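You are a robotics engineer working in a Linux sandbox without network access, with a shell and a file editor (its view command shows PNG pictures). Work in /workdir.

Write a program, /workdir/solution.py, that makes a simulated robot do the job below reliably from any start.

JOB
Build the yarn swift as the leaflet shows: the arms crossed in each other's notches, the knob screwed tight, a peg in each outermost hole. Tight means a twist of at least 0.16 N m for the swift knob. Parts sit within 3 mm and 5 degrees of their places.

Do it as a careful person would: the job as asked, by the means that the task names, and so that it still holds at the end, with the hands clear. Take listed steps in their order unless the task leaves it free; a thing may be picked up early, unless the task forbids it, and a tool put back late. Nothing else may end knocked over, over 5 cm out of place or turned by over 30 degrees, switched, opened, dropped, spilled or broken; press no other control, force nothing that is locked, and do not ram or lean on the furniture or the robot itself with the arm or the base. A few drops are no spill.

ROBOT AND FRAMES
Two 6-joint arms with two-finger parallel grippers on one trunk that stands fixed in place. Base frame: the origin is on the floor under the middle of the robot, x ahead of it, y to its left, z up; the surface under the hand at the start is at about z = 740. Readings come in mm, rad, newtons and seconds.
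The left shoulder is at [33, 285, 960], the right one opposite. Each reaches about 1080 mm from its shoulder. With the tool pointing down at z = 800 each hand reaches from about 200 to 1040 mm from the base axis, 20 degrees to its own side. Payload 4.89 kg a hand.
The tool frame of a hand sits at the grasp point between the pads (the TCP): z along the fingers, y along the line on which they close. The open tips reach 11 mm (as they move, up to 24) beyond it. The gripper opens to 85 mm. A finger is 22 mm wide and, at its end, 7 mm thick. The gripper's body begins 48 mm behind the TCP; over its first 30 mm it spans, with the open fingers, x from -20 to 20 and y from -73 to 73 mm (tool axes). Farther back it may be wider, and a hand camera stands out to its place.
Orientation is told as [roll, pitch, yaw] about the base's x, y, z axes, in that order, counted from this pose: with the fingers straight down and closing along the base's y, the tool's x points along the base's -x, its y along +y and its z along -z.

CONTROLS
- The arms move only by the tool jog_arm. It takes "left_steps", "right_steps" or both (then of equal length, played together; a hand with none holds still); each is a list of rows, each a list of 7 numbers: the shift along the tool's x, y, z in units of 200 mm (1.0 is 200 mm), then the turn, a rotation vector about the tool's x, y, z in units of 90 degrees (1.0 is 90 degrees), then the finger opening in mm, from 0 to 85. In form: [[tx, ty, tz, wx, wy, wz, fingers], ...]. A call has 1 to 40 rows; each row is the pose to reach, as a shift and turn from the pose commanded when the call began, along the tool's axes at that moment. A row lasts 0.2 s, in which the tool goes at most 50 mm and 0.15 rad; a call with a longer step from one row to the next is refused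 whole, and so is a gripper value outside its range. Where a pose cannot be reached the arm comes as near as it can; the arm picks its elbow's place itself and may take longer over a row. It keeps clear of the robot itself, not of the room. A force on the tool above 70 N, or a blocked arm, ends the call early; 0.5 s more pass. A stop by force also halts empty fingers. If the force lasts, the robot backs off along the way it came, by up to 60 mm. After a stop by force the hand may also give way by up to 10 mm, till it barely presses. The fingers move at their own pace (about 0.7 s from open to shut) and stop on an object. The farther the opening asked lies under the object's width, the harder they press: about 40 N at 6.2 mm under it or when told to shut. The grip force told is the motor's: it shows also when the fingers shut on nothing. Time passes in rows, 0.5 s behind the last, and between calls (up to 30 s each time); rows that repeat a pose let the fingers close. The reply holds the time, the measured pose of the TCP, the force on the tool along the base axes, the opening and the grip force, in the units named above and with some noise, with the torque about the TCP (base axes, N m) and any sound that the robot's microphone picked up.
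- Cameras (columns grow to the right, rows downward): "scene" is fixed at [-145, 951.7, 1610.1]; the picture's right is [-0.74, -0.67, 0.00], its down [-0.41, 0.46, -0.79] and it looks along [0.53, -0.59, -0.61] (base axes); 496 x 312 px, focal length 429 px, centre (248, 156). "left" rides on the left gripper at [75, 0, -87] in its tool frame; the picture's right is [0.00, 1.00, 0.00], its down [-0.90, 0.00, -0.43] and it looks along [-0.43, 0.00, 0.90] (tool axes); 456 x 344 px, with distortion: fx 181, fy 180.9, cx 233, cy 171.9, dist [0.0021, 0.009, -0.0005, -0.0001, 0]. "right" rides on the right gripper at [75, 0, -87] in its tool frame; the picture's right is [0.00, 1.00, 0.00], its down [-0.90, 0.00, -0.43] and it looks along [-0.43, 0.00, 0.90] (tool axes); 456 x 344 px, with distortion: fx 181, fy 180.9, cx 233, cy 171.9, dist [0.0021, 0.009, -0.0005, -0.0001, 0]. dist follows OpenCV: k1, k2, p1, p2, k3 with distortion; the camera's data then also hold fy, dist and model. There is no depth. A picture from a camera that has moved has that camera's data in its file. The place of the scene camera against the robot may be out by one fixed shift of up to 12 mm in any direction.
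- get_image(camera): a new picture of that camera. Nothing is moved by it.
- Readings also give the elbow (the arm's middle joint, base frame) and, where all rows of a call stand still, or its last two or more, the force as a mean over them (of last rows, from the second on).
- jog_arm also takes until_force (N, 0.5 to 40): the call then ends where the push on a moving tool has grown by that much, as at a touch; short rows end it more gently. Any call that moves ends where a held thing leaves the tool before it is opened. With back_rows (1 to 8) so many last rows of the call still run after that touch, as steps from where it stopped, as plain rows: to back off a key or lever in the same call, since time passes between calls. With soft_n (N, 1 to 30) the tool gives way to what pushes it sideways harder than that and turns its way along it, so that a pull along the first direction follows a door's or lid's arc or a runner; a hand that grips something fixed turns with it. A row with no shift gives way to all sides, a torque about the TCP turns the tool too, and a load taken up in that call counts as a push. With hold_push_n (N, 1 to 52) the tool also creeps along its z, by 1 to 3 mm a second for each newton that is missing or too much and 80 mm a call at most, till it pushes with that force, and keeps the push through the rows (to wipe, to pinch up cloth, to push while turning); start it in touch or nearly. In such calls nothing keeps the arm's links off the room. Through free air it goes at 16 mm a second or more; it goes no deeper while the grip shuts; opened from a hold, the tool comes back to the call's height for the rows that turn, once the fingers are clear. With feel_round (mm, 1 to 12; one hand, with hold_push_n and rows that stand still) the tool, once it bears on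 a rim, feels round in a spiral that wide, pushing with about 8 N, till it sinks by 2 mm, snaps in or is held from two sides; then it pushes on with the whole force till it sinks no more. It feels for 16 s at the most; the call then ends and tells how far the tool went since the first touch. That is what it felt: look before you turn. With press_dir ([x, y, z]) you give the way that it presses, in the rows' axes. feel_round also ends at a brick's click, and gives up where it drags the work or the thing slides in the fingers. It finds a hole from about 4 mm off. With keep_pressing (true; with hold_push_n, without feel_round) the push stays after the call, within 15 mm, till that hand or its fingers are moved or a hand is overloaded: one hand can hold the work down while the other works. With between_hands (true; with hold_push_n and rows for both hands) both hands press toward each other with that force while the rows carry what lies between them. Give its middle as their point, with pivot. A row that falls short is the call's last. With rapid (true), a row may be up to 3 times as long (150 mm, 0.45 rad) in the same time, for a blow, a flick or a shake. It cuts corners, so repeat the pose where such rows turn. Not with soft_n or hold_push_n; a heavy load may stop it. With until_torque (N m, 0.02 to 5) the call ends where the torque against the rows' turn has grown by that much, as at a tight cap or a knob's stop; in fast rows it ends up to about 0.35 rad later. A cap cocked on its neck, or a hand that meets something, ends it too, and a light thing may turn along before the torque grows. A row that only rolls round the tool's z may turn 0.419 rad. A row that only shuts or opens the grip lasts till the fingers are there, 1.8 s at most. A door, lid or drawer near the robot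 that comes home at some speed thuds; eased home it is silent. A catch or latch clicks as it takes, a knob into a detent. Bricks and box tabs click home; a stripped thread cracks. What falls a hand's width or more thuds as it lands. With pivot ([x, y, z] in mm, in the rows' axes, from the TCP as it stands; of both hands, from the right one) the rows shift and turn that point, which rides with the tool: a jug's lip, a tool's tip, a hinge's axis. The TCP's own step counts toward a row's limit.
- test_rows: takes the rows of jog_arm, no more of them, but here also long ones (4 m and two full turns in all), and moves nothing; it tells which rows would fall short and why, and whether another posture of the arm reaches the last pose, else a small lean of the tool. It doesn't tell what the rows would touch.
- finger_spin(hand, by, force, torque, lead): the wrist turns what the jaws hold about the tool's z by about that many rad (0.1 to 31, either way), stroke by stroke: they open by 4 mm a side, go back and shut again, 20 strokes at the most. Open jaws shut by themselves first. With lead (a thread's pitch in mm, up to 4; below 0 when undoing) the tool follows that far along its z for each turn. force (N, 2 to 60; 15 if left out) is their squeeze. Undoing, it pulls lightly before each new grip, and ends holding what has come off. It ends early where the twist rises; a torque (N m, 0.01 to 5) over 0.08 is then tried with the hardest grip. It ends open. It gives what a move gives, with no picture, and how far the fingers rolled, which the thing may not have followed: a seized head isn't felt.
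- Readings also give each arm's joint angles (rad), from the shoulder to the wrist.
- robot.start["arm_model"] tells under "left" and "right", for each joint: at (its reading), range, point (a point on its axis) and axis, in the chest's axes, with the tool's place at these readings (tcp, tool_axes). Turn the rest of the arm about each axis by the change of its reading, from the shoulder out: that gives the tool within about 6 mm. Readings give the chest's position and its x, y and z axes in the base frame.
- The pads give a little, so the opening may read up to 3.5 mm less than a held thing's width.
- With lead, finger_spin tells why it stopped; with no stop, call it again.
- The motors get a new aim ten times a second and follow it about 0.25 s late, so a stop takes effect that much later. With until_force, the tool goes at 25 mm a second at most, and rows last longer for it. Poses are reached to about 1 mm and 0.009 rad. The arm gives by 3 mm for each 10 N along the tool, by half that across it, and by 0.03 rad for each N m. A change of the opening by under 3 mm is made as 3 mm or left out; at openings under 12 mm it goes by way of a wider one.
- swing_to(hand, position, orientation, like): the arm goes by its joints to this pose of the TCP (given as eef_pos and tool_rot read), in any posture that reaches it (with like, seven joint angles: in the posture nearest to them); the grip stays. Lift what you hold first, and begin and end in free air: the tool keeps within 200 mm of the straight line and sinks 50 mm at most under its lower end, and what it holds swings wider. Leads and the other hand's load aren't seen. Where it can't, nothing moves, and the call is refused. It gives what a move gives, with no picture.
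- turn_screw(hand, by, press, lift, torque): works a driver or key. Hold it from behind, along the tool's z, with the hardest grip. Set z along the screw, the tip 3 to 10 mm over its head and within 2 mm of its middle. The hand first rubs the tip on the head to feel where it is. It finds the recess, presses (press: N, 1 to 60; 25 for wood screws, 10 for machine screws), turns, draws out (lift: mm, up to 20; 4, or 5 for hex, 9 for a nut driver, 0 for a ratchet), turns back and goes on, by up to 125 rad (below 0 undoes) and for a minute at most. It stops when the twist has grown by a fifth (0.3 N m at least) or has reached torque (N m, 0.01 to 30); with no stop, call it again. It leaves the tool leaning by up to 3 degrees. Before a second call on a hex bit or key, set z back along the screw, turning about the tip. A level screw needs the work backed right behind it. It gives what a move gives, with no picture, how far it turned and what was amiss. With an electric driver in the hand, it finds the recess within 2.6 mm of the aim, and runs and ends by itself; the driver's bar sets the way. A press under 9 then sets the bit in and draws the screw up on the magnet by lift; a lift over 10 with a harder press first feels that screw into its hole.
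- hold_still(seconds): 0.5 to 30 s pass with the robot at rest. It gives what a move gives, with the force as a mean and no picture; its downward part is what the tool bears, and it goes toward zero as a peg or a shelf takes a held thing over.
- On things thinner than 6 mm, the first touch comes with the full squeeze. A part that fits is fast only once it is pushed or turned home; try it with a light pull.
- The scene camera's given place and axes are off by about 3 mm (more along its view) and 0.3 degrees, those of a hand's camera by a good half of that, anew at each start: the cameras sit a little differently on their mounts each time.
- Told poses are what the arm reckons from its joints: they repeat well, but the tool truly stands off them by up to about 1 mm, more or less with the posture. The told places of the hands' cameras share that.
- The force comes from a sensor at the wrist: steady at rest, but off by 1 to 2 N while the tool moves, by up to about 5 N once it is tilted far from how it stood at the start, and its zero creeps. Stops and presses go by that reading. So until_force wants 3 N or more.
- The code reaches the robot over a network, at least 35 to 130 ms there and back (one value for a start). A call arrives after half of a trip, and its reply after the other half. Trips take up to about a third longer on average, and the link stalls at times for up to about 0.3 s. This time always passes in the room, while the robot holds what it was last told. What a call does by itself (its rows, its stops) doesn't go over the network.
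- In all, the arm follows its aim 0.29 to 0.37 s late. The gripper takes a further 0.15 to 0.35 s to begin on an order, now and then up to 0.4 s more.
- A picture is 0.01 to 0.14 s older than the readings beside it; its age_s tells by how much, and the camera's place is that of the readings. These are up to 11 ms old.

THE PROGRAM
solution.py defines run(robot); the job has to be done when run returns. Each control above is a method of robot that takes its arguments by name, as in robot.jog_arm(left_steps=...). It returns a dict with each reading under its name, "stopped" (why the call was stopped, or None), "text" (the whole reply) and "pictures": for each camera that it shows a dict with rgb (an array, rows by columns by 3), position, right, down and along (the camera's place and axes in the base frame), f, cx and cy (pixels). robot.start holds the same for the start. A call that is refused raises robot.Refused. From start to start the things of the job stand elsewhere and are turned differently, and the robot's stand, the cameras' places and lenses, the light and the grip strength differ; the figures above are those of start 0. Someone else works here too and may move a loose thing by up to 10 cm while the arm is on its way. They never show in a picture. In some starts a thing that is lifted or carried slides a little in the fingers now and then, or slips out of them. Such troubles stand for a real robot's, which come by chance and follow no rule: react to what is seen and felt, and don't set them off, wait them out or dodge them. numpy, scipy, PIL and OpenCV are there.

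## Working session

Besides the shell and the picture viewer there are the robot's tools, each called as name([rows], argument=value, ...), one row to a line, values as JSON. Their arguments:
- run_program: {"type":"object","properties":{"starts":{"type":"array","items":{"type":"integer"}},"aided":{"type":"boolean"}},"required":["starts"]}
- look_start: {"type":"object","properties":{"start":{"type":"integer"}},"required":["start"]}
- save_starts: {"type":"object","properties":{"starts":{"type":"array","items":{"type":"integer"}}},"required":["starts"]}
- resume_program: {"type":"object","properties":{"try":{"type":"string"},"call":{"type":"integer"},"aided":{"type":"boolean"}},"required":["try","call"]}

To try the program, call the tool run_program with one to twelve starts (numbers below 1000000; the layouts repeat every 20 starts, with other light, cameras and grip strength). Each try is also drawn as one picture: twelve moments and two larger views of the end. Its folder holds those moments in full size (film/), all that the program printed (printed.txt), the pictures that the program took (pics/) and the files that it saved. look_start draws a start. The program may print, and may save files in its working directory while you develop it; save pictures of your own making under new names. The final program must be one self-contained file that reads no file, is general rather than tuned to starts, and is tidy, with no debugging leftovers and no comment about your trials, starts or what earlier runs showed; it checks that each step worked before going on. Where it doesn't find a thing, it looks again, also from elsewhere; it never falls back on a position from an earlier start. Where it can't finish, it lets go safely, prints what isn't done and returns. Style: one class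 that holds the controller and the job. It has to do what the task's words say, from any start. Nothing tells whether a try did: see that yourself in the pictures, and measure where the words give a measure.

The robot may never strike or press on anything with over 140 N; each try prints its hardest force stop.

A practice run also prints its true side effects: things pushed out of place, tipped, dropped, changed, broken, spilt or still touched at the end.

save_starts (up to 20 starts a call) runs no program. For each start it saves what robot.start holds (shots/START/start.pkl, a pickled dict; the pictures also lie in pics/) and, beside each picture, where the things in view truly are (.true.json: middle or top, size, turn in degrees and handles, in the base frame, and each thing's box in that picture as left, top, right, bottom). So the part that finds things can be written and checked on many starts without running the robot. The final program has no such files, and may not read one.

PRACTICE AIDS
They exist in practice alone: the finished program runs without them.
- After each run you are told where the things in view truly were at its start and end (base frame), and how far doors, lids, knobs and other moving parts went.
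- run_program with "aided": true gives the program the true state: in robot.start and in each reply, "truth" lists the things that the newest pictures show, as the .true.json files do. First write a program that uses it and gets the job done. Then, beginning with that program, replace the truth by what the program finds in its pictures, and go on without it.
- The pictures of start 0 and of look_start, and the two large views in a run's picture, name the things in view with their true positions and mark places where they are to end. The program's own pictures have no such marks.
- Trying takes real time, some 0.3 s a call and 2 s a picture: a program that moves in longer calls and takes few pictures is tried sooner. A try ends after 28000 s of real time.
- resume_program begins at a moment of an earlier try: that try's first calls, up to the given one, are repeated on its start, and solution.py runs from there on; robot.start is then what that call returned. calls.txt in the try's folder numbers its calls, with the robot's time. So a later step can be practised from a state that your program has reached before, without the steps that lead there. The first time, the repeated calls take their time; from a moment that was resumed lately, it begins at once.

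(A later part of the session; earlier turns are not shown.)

```bash
cd /workdir && ls -la . src dev && cat mk.sh && cat src/a_head.py
```

```text
.:
total 48
drwxr-xr-x  9 agent agent 4096 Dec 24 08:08 .
drwxr-xr-x 22 root  root  4096 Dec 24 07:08 ..
drwxr-xr-x  2 agent agent 4096 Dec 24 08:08 __pycache__
drwxr-xr-x  3 agent agent 4096 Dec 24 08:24 dev
-rwxr-xr-x  1 agent agent  188 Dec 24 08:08 mk.sh
drwxr-xr-x  2 agent agent 4096 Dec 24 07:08 pics
drwxr-xr-x 32 agent agent 4096 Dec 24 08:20 runs
drwxr-xr-x 22 agent agent 4096 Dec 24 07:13 shots
-rw-r--r--  1 agent agent 3731 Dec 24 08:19 solution.py
drwxr-xr-x  2 agent agent 4096 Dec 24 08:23 src
drwxr-xr-x  3 agent agent 4096 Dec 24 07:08 start0

dev:
total 4852
drwxr-xr-x  3 agent agent    4096 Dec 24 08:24 .
drwxr-xr-x  9 agent agent    4096 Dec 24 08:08 ..
-rw-r--r--  1 agent agent 1752206 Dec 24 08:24 a.png
-rw-r--r--  1 agent agent    1502 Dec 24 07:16 base0.py
-rw-r--r--  1 agent agent    2271 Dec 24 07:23 base1.py
-rw-r--r--  1 agent agent    1843 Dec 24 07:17 cam.py
-rw-r--r--  1 agent agent    1779 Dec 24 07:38 col.py
-rw-r--r--  1 agent agent    1519 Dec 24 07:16 e1.py
-rw-r--r--  1 agent agent    2121 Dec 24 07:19 e2.py
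-rw-r--r--  1 agent agent    1524 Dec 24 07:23 e3.py
-rw-r--r--  1 agent agent     980 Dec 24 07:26 e4.py
-rw-r--r--  1 agent agent     910 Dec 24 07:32 e5.py
-rw-r--r--  1 agent agent     482 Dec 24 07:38 e6.py
-rw-r--r--  1 agent agent    1460 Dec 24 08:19 e7.py
-rw-r--r--  1 agent agent    1989 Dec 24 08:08 hook.py
-rw-r--r--  1 agent agent 3100154 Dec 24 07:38 m1.png
-rw-r--r--  1 agent agent     667 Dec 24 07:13 mont.py
-rw-r--r--  1 agent agent     403 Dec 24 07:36 strip.py
drwxr-xr-x 22 agent agent    4096 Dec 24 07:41 sv
-rw-r--r--  1 agent agent    2141 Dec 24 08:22 t_cal.py
-rw-r--r--  1 agent agent    1506 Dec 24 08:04 t_fit.py
-rw-r--r--  1 agent agent    2470 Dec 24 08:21 t_geo.py
-rw-r--r--  1 agent agent    1354 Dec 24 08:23 t_hand.py
-rw-r--r--  1 agent agent    1211 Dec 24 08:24 t_hand2.py
-rw-r--r--  1 agent agent    1168 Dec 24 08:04 t_map.py
-rw-r--r--  1 agent agent    1798 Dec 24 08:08 t_plan.py
-rw-r--r--  1 agent agent    1482 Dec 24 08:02 t_survey.py
-rw-r--r--  1 agent agent     714 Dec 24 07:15 tab.py
-rw-r--r--  1 agent agent    2136 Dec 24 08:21 tv.py
-rw-r--r--  1 agent agent    1354 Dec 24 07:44 v0.py

src:
total 60
drwxr-xr-x 2 agent agent  4096 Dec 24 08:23 .
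drwxr-xr-x 9 agent agent  4096 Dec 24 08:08 ..
-rw-r--r-- 1 agent agent 13050 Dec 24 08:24 a_head.py
-rw-r--r-- 1 agent agent  5007 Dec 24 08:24 b_shapes.py
-rw-r--r-- 1 agent agent 27097 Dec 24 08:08 c_job.py
#!/bin/sh
cd /workdir; cat src/a_head.py src/b_shapes.py src/c_job.py > solution.py
[ "$1" = dev ] && cat dev/hook.py >> solution.py
python3 -m py_compile solution.py && wc -l solution.py
"""Builds the yarn swift: foot, bush, two crossed arms, washer, knob and four pegs.

Lengths are mm, angles rad. A pose is a 4 x 4 matrix in the base frame; a thing's own
origin is the middle of its underside.
"""
from types import SimpleNamespace as Record

import cv2
import numpy as np
from scipy.spatial.transform import Rotation

TABLE = 740.0
UP = np.array([0.0, 0.0, 1.0])
DOWN = np.diag([-1.0, 1.0, -1.0, 1.0])

# Lightness, redness and greenness against the table top, each as (low, high).
COLOURS = {
    "table": ((-0.4, 0.4), (-0.1, 0.08), (-0.03, 0.03)),
    "green": ((-1.6, -0.35), (-0.45, 0.05), (0.08, 0.4)),
    "white": ((0.1, 1.2), (0.12, 0.4), (-0.05, 0.03)),
    "grey": ((-1.0, 1.2), (0.14, 0.4), (-0.05, 0.03)),
    "beech": ((-0.6, 0.6), (0.55, 1.2), (0.015, 0.14)),
    "brass": ((-1.5, 0.7), (0.95, 2.0), (0.14, 0.5)),
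    "black": ((-2.2, -0.45), (0.11, 0.35), (-0.07, 0.01)),
    "red": ((-2.0, -0.3), (0.55, 1.5), (-0.4, -0.1)),
    "brown": ((-1.6, -0.25), (0.45, 1.2), (-0.1, 0.0)),
    "paper": ((-0.35, 0.6), (0.17, 0.45), (-0.05, 0.03)),
}
COLOUR_SLACK = np.array([0.15, 0.07, 0.03], np.float32)


# ---------------------------------------------------------------- geometry

def pose_of(position=(0, 0, 0), turn=(0, 0, 0)):
    pose = np.eye(4)
    pose[:3, :3], pose[:3, 3] = Rotation.from_rotvec(turn).as_matrix(), position
    return pose


def level(x, y, z, yaw=0.0):
    return pose_of((x, y, z), (0, 0, yaw))


def place(pose, points):
    return np.asarray(points, float) @ pose[:3, :3].T + pose[:3, 3]


def inverse(pose):
    return np.linalg.inv(pose)


def turn_of(pose):
    return Rotation.from_matrix(pose[:3, :3]).as_rotvec()


def yaw_of(pose):
    return np.arctan2(-pose[0, 1], pose[1, 1])


def wrapped(angle, period=2 * np.pi):
    return (angle + period / 2) % period - period / 2


def ring(radius, z=0.0, x=0.0, count=48):
    angle = np.arange(count) * 2 * np.pi / count
    return np.c_[x + radius * np.cos(angle), radius * np.sin(angle), np.full(count, z)]


def lathe(*profile):
    """A convex round piece from its (radius, height) corners."""
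    return np.vstack([ring(radius, z) for radius, z in profile])


def lattice(xs, ys, zs):
    return np.stack(np.meshgrid(xs, ys, zs, indexing="ij"), -1).reshape(-1, 3).astype(float)


def fingertip(opening):
    """How far the finger tips reach beyond the TCP."""
    return np.sqrt(57.15 ** 2 - (opening / 2 - 6) ** 2) - 32.15


def gripper_boxes(opening):
    """Boxes that hold the gripper, as ranges along the tool's x, y and z."""
    half, tip = opening / 2, fingertip(opening)
    boxes = [(-20, 20, -73, 73, -78, -48), (-38, 38, -66, 66, -150, -66),
             (38, 100, -25, 25, -125, -70), (-65, 65, -65, 65, -400, -150)]
    for side in (-1, 1):
        for x, out, near, far in ((11, 8, 0, 10), (11, 15, 10, 36), (20, 33, 36, 70)):
            boxes.append((-x, x, *sorted((side * half, side * (half + out))), tip - far, tip - near))
    return np.array(boxes, float).reshape(-1, 3, 2)


# ---------------------------------------------------------------- pictures

def project(view, points):
    q = (np.asarray(points, float) - view.camera[:3, 3]) @ view.camera[:3, :3]
    depth = np.maximum(q[..., 2], 1.0)
    x, y = np.clip(q[..., 0] / depth, -2.5, 2.5), np.clip(q[..., 1] / depth, -2.5, 2.5)
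    k1, k2, p1, p2, k3 = view.dist
    r2 = x * x + y * y
    radial = 1 + r2 * (k1 + r2 * (k2 + r2 * k3))
    u = x * radial + 2 * p1 * x * y + p2 * (r2 + 2 * x * x)
    v = y * radial + p1 * (r2 + 2 * y * y) + 2 * p2 * x * y
    return np.stack([u, v], -1) * view.focal + view.centre


def sample(image, pixels):
    flat = np.asarray(pixels, np.float32).reshape(len(pixels), -1, 2)
    values = cv2.remap(image, flat[..., 0], flat[..., 1], cv2.INTER_LINEAR)
    return values.reshape(pixels.shape[:-1] + image.shape[2:])


def masked(view, pieces, pose):
    """The view without what lies behind these convex pieces."""
    clear = view.clear.copy()
    for piece in pieces:
        hull = cv2.convexHull(np.round(project(view, place(pose, piece))).astype(np.int32))
        cv2.fillConvexPoly(clear, hull, 0.0)
        cv2.polylines(clear, [hull], True, 0.0, 2)
    return Record(**{**vars(view), "clear": clear})


def camera_pose(picture):
    pose = np.eye(4)
    left, _, right = np.linalg.svd(np.array([picture["right"], picture["down"], picture["along"]]).T)
    pose[:3, :3], pose[:3, 3] = left @ right, picture["position"]
    return pose


def make_view(picture, tool, mount, opening):
    """A picture with its camera, the gripper masked, and colours told against the table's."""
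    rgb = picture["rgb"].astype(np.float32)
    view = Record(rgb=cv2.GaussianBlur(rgb, (0, 0), 0.6), tool=tool, camera=tool @ mount,
                  focal=np.array([picture["f"], picture.get("fy", picture["f"])]),
                  centre=np.array([picture["cx"], picture["cy"]]),
                  dist=np.array(picture.get("dist", np.zeros(5))),
                  clear=np.zeros(rgb.shape[:2], np.float32))
    view.clear[2:-2, 2:-2] = 1
    boxes = [lattice(*box) for box in gripper_boxes(opening)]
    links = [np.vstack([knuckle, lattice((-20, 20), [side * 73], [-55])]) for side, knuckle in ((-1, boxes[6]), (1, boxes[9]))]
    view = masked(view, [boxes[0], *boxes[4:], *links], tool)
    red, green, blue = cv2.split(np.log(cv2.GaussianBlur(rgb, (0, 0), 0.8) + 4))
    colour = np.dstack([(red + green + blue) / 3, red - blue, green - (red + blue) / 2])
    seen = colour[::2, ::2][view.clear[::2, ::2] > 0]
    seen = seen[seen[:, 0] > np.percentile(seen[:, 0], 35)]
    view.colour = colour - np.median(seen[seen[:, 1] < np.percentile(seen[:, 1], 35)], axis=0)
    return view


def likeness(colour, name):
    low, high = np.array(COLOURS[name], np.float32).T
    excess = np.maximum(low - colour, colour - high).clip(0) / COLOUR_SLACK
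    return np.exp(-(excess ** 2).sum(-1))


def chart(views, colour, z, xs, ys):
    """A map of a colour at one height, fused from the views, and where it was seen."""
    points = lattice(xs, ys, [z]).reshape(len(xs), len(ys), 3)
    total, weight = np.zeros((2, len(xs), len(ys)), np.float32)
    for view in views:
        pixels = project(view, points)
        nearness = (300 / np.linalg.norm(points - view.camera[:3, 3], axis=-1)) ** 4
        share = sample(view.clear, pixels) * nearness
        total += share * sample(likeness(view.colour, colour), pixels)
        weight += share
    return total / np.maximum(weight, 1e-6), (weight > 1e-3).astype(np.float32)


def match(views, pattern, yaws, middle, span, z, cell=2.0):
    """Scores each place and yaw round a middle for a pattern of coloured spots.

    A pattern lists (colour, weight, spots), the spots of one entry lying at one height.
    """
    pad = int(max(np.linalg.norm(spots[:, :2], axis=1).max() for _, _, spots in pattern) / cell) + 2
    counts = (np.ones(2) * span / cell).astype(int)
    xs, ys = (at + cell * np.arange(-n - pad, n + pad + 1) for at, n in zip(middle, counts))
    charts = {key: chart(views, key[0], z + key[1], xs, ys)
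              for key in {(colour, spots[0, 2]) for colour, _, spots in pattern}}
    scores = np.zeros((len(yaws), 2 * counts[0] + 1, 2 * counts[1] + 1), np.float32)
    for score, yaw in zip(scores, yaws):
        for colour, weight, spots in pattern:
            kernel = np.zeros((2 * pad + 1, 2 * pad + 1), np.float32)
            cells = np.round(place(level(0, 0, 0, yaw), spots)[:, :2] / cell).astype(int) + pad
            np.add.at(kernel, tuple(cells.T), 1 / len(spots))
            found, seen = (cv2.matchTemplate(layer, kernel, cv2.TM_CCORR) for layer in charts[colour, spots[0, 2]])
            score += weight * found / np.maximum(seen, 0.6)
    best = scores.argmax(0)
    return Record(score=scores.max(0), yaw=np.asarray(yaws)[best], places=lattice(xs[pad:-pad], ys[pad:-pad], [z]))


def outline(view, shape, pose):
    """Points on a thing's silhouette, rims and holes (own frame), their pixels and outward directions."""
    eye = view.camera[:3, 3]

    def flat(points):
        ray = place(pose, points) - eye
        return (200 * ray[:, :2] / np.maximum(-ray[:, 2:], 5)).astype(np.float32)

    def around(points):
        return points[cv2.convexHull(flat(points), returnPoints=False)[:, 0]]

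    def walk(loop, spacing):
        closed = np.vstack([loop, loop[:1]])
        run = np.r_[0, np.cumsum(np.linalg.norm(np.diff(closed, axis=0), axis=1))]
        marks = np.arange(0.5, run[-1] - 0.5, spacing)[:, None] + (0, 0.3)
        return np.stack([np.interp(marks, run, axis) for axis in closed.T], -1)

    def depth(steps, loop):
        hull = flat(loop)
        return np.array([cv2.pointPolygonTest(hull, spot, True) for spot in flat(steps[:, 0]).tolist()])

    bodies, found = [around(piece) for piece in shape.pieces], []
    for body in bodies:
        steps = walk(body, shape.spacing)
        found.append(steps[np.all([depth(steps, other) < (9 if other is body else -1) for other in bodies], axis=0)])
    for rim in shape.rims:
        steps = walk(around(rim), shape.spacing)
        found.append(steps[depth(steps, bodies[0]) > 3])
    for ends in shape.holes:
        far, near = sorted(ends, key=lambda end: place(pose, end[0])[2])
        steps = walk(around(far)[::-1], 1.2)
        found += [walk(around(near)[::-1], 1.2), steps[depth(steps, around(near)) > 2]]
    points, ahead = np.vstack(found).transpose(1, 0, 2)
    pixels = project(view, place(pose, points))
    along = project(view, place(pose, ahead)) - pixels
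    normals = np.c_[-along[:, 1], along[:, 0]] / np.maximum(np.linalg.norm(along, axis=1, keepdims=True), 1e-9)
    usable = np.minimum(sample(view.clear, pixels + 2 * normals), sample(view.clear, pixels - 2 * normals)) > 0.99
    return points[usable], pixels[usable], normals[usable]


def find_edges(view, shape, pose, reach):
    """Looks across the expected outline, up to `reach` pixels, for the thing's true edge."""
    points, pixels, normals = outline(view, shape, pose)
    if not len(points):
        return Record(view=view, points=points, pixels=pixels, normals=normals, weight=np.zeros(0))
    steps = np.arange(-reach - 2, reach + 2.1, 0.5)
    line = pixels[:, None] + steps[None, :, None] * normals[:, None]
    aside = np.c_[-normals[:, 1], normals[:, 0]][:, None]
    rgb, colour = (sum(sample(image, line + k * aside) for k in (-0.8, 0, 0.8)) / 3 for image in (view.rgb, view.colour))
    own = np.max([likeness(colour, name) for name in shape.colours], axis=0)
    contrast = np.linalg.norm((colour[:, 6:-2] - colour[:, 2:-6]) * (1, 1.5, 2), axis=-1)
    merit = contrast * (0.25 + own[:, :-8]) * (1.4 - own[:, 8:]) * sample(view.clear, line)[:, 4:-4]
    merit *= 1 - 0.3 * (steps[4:-4] / reach) ** 2
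    rows, at = np.arange(len(points)), merit.argmax(1) + 4
    change = rgb[rows, at + 3] - rgb[rows, at - 3]
    slope = np.einsum("nsc,nc->ns", np.gradient(rgb, axis=1), change).clip(0) ** 3
    slope *= np.abs(np.arange(len(steps)) - at[:, None]) <= 4
    offset = (slope * steps).sum(1) / np.maximum(slope.sum(1), 1e-9)
    return Record(view=view, points=points, pixels=pixels + offset[:, None] * normals, normals=normals,
                  weight=np.clip(merit.max(1) / 0.15, 0, 1))


def misses(edges, pose):
    """How far, in pixels, the edges that were found lie outside the outline at this pose."""
    return ((edges.pixels - project(edges.view, place(pose, edges.points))) * edges.normals).sum(1)


def solve(residuals, weight, spread, guess, tolerance):
    """Robust least squares; `spread` says how far from zero each unknown is likely to be."""
    for _ in range(6):
        now = residuals(guess)
        slopes = np.stack([(residuals(guess + 1e-3 * step) - now) * 1e3 for step in np.diag(spread)], -1)
        trust = weight / (1 + (now / tolerance) ** 2) ** 2
        normal = slopes.T @ (trust[:, None] * slopes) + np.eye(len(spread))
        guess = guess - spread * np.linalg.solve(normal, slopes.T @ (trust * now) + guess / spread)
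    return guess


def fit(view, shape, pose, spread, reach=5, frame=None):
    """Moves a thing's outline onto its edges in a picture.

    `spread` holds the likely shifts and turns along the axes of `frame`, which also is their
    pivot. Returns the pose and the share of the visible outline that lies on edges.
    """
    frame = level(*pose[:3, 3]) if frame is None else frame
    spread = np.maximum(np.r_[spread, 0.3], 1e-6)
    local = inverse(frame) @ pose

    def moved(change):
        return frame @ pose_of(change[:3], change[3:6]) @ local

    change = np.zeros(7)
    for span, tolerance in ((reach, reach / 2), (2, 1.2), (1.5, 0.7)):
        edges = find_edges(view, shape, moved(change), span)
        if len(edges.points) < 12:
            return pose, 0.0
        change = solve(lambda c: misses(edges, moved(c)) - c[6], edges.weight, spread, change, tolerance)
    good = np.abs(misses(edges, moved(change)) - change[6]) < 0.7
    return moved(change), float(np.mean(good * edges.weight))
```

```bash
cd /workdir && cat src/b_shapes.py && cat dev/hook.py && cat dev/tv.py
```

```text
# ---------------------------------------------------------------- the things

def round_pattern(colour, radius, z, inner=0.0):
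    spots = np.vstack([ring(r, z, count=24) for r in np.linspace(inner + 3, radius - 3, 4)])
    return [(colour, 1.0, spots), (colour, -1.0, np.vstack([ring(radius + 7, z), ring(radius + 11, z)]))]


def bar_pattern(colour, length, width, z):
    xs, ys = np.arange(4 - length / 2, length / 2, 8), np.arange(4 - width / 2, width / 2, 5)
    return [(colour, 1.0, lattice(xs, ys, [z])),
            (colour, -0.5, lattice(xs, [-width / 2 - 9, width / 2 + 9], [z])),
            (colour, -0.5, lattice(np.outer((-1, 1), length / 2 + np.array([6, 10, 14])).ravel(), ys, [z]))]


def block_pattern(sockets):
    pattern = [(colour, weight / 2, spots) for colour, weight, spots in bar_pattern("brown", 180, 60, 20)]
    for z in (50, 75, 100):
        pattern += [("red", 0.25, lattice(sockets, [-2, 0, 2], [z])),
                    ("red", -0.25, lattice(np.add.outer(sockets, (-22.5, 22.5)).ravel(), [-2, 0, 2], [z]))]
    return pattern


def leaflet_pattern():
    across = np.arange(-200, 201, 10)
    pattern = [("paper", 0.3, lattice([6], across, [12])), ("paper", -0.3, lattice([-12], across, [0]))]
    for z in (25, 60, 100):
        pattern += [("paper", 0.25, lattice([z / 2], np.r_[across[:4], across[::4], across[-4:]], [z])),
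                    ("paper", -0.15, lattice([z / 2], [-230, -220, 220, 230], [z]))]
    return pattern


def slab(length, width, *heights):
    return lattice(np.linspace(-length / 2, length / 2, length // 10 + 1),
                   np.linspace(-width / 2, width / 2, width // 10 + 1), heights)


def thing(colours=(), pieces=(), rims=(), holes=(), spacing=2.5, pattern=None, yaws=(0.0,), bulk=None, **grasp):
    """What is known of one kind of thing: how it looks, the room it takes and how it is held."""
    return Record(colours=colours, pieces=pieces, rims=rims, holes=holes, spacing=spacing, pattern=pattern,
                  yaws=yaws, bulk=np.vstack(pieces) if bulk is None else bulk, **grasp)


def bore(radius, low, high, x=0.0):
    return ring(radius, low, x, 24), ring(radius, high, x, 24)


def arm(web, offset):
    ends = [lattice(xs, (-15, 15), (0, 18)) for xs in ((-180, -15.5), (15.5, 180))]
    holes = [bore(5.3, *web)] + [bore(4.1, 0, 18, x) for x in (-160, -130, -100, 100, 130, 160)]
    return thing(["beech"], ends + [lattice((-20, 20), (-15, 15), web)], holes=holes, spacing=4,
                 pattern=bar_pattern("beech", 360, 30, 14), yaws=np.radians(np.arange(0, 180, 2)),
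                 bulk=slab(360, 30, 0, 18), grasp=(offset, 0, 26.5), width=30)


SOCKETS = np.array([-67.5, -22.5, 22.5, 67.5])
LEAFLET = lattice([0], np.arange(-210, 211, 15), np.arange(0, 271, 15))
LEAFLET[:, 0] = LEAFLET[:, 2] / 2
SHAPES = {
    "foot": thing(["green"], [lathe((72, 1.5), (72, 9.2), (70.8, 10.9))], spacing=3, pattern=round_pattern("green", 72, 8, inner=30),
                  bulk=lathe((72, 0), (72, 8), (43, 17), (14, 25), (14, 45), (5, 57), (5, 69), (5, 81), (3, 93)),
                  grasp=(0, 0, 50), width=28),
    "bush": thing(["grey"], [lathe((17.85, 0), (17.85, 12))], [ring(17.85, 12)], [bore(5.3, 0, 12)], 1.5,
                  round_pattern("white", 18, 12, inner=6), grasp=(0, 0, 25.5), width=36),
    "washer": thing(["brass"], [lathe((15.9, 0), (15.9, 5))], [ring(15.9, 5)], [bore(5.3, 0, 5)], 1.5,
                    round_pattern("brass", 16, 5, inner=6), grasp=(0, 0, 23.5), width=32),
    "knob": thing(["black"], [lathe((9.5, 0), (9.5, 16)), lathe((16.8, 16), (16.8, 25.5), (16.2, 27), (14.8, 28))], spacing=1.5,
                  pattern=round_pattern("black", 17, 24), grasp=(0, 0, 35), width=34),
    "peg": thing(["red"], [lathe((2.5, 0), (3.7, 1.5), (3.7, 17)), lathe((6.7, 16), (6.7, 91)),
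                           lathe((6.7, 90), (8.5, 95), (8.5, 100), (5, 104))],
                 spacing=1.5, bulk=np.vstack([ring(8, z, count=8) for z in range(0, 105, 8)]), grasp=(0, 0, 75), width=14),
    "lower": arm((0, 9), 0),
    "upper": arm((9, 18), 32),
    "block": thing(["brown"], [lattice((-90, 90), (-30, 30), (0, 23))], spacing=3, pattern=block_pattern(SOCKETS),
                   yaws=np.radians(np.arange(0, 180, 3)), bulk=slab(180, 60, 23)),
    "board": thing(pattern=bar_pattern("brown", 210, 70, 8), yaws=np.radians(np.arange(0, 180, 5)), bulk=slab(210, 70, 8)),
    "leaflet": thing(pattern=leaflet_pattern(), yaws=np.radians(np.arange(-30, 31, 2)), bulk=LEAFLET),
}


def shape_of(name):
    return SHAPES[name.split()[0]]


def notch_depth(view, pose):
    """How plainly a notch shows on top of an arm: the steps in lightness at both of its edges."""
    steps = []
    for edge in (-15.5, 15.5):
        spots = lattice(edge + np.arange(-7, 7.1), (-11, -9, 9, 11), [18])
        profile = sample(view.colour, project(view, place(pose, spots)))[:, 0].reshape(-1, 4).mean(1)
        steps.append(np.abs(profile[3:] - profile[:-3]).max())
    return np.mean(steps)


# ======== dev hooks
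import pickle as _pk, traceback as _tb
class _Dev(SwiftBuilder):
    n = 0
    def look(self, hand):
        r = self.robot.get_image(camera=hand); picture = r["pictures"][hand]
        tool = camera_pose(picture) @ inverse(self.told_mount[hand])
        _Dev.n += 1
        pic = dict(picture); pic['rgb'] = cv2.imencode('.png', picture['rgb'])[1]
        who = '/'.join(f.name for f in _tb.extract_stack()[:-1] if f.name in dir(SwiftBuilder) and f.name != 'build')
        _pk.dump(dict(pic=pic, tool=tool, mount=self.mount[hand], told=self.told_mount[hand], hand=hand, opening=self.reading[hand + '_opening'], truth=r.get('truth'),
                      at=dict(self.at), load=self.load[hand] and dict(vars(self.load[hand])), done=list(self.done), who=who, t=self.reading['t'], aim=self.aim[hand]), open(f'v{_Dev.n:03d}.pkl', 'wb'))
        print(f'[v{_Dev.n} {hand[0]} t={self.reading["t"]} call={self.robot.calls}]', end=' ')
        return make_view(picture, tool, self.mount[hand], self.reading[hand + "_opening"])
class _Rob:
    def __init__(self, r): self._r = r; self.calls = 0; self.start = r.start; self.Refused = r.Refused
    def __getattr__(self, k):
        f = getattr(self._r, k)
        def g(**kw):
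            self.calls += 1; out = f(**kw)
            if out.get('stopped') and 'until_force' not in kw or out.get('sound') or 'sound' in out['text'] or 'short' in out['text']:
                print('  !!', self.calls, k, 't', out.get('t'), [l for l in out['text'].split('\n') if not l.startswith(('left_', 'right_', 't:', 'chest', 'left joints', 'right joints', 'truth'))])
            return out
        return g
def run(robot):
    import io, contextlib
    with open('log.txt', 'w', buffering=1) as f, contextlib.redirect_stdout(f):
        b = _Dev(_Rob(robot))
        try: b.build()
        except Exception: _tb.print_exc(file=f)
        print('END t', b.reading['t'], b.done)
    print(''.join(open('log.txt').readlines()[-2:])[-300:])
import sys,pickle,glob,numpy as np,cv2
exec(open('/workdir/src/a_head.py').read())
import os
if os.path.exists('/workdir/src/b_shapes.py'): exec(open('/workdir/src/b_shapes.py').read())
def toolpose(st,h):
    P=np.eye(4); P[:3,:3]=Rotation.from_euler('xyz',st[h+'_tool_rot']).as_matrix(); P[:3,3]=st[h+'_eef_pos']; return P@DOWN
def loadv(f):
    d=pickle.load(open(f,'rb')); pic=d['pic']; st=d['st']; C=camera_pose(pic)
    h=min(('left','right'),key=lambda h:np.linalg.norm(C[:3,3]-st[h+'_eef_pos']))
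    T=toolpose(st,h); v=make_view(pic,T,inverse(T)@C,st[h+'_opening']); v.truth=d['truth']; v.hand=h; v.raw=pic['rgb']; return v
def overlay(v,items,S=4,box=None,edges=True):
    im=cv2.resize(v.raw,None,fx=S,fy=S,interpolation=cv2.INTER_CUBIC); allp=[]
    for shape,pose in items:
        e=find_edges(v,shape,pose,2); pts,px,n=outline(v,shape,pose); allp.append(px)
        for p,q,w in zip(px,e.pixels,e.weight):
            cv2.circle(im,tuple(np.round((p+.5)*S-.5).astype(int).tolist()),1,(255,0,0),-1)
            if edges and w>.3: cv2.circle(im,tuple(np.round((q+.5)*S-.5).astype(int).tolist()),1,(0,255,0),-1)
    if box:
        c=(np.vstack(allp).min(0)+np.vstack(allp).max(0))/2*S if len(np.vstack(allp)) else np.array([900,700])
        im=cv2.getRectSubPix(im,(box,box),(float(round(c[0])),float(round(c[1]))))
    return im
def sheet(ims,cols,f='/workdir/dev/a.png'):
    ims=list(ims)
    while len(ims)%cols: ims.append(ims[0]*0)
    cv2.imwrite(f,np.vstack([np.hstack(ims[i:i+cols]) for i in range(0,len(ims),cols)])[...,::-1])
def loadr(f,mount=None):
    d=pickle.load(open(f,'rb')); pic=dict(d['pic']); pic['rgb']=cv2.imdecode(pic['rgb'],1)
    v=make_view(pic,d['tool'],d['mount'] if mount is None else mount,d['opening']); v.truth=d['truth']; v.hand=d['hand']; v.raw=pic['rgb']; v.d=Record(**d); return v
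def loadp(f,told,mount):
    d=pickle.load(open(f,'rb')); pic=d['pic']; st=d['st']; C=camera_pose(pic)
    h=min(('left','right'),key=lambda h:np.linalg.norm(C[:3,3]-st[h+'_eef_pos']))
    v=make_view(pic,C@inverse(told),mount,st[h+'_opening']); v.truth=d['truth']; v.hand=h; v.raw=pic['rgb']; return v
```

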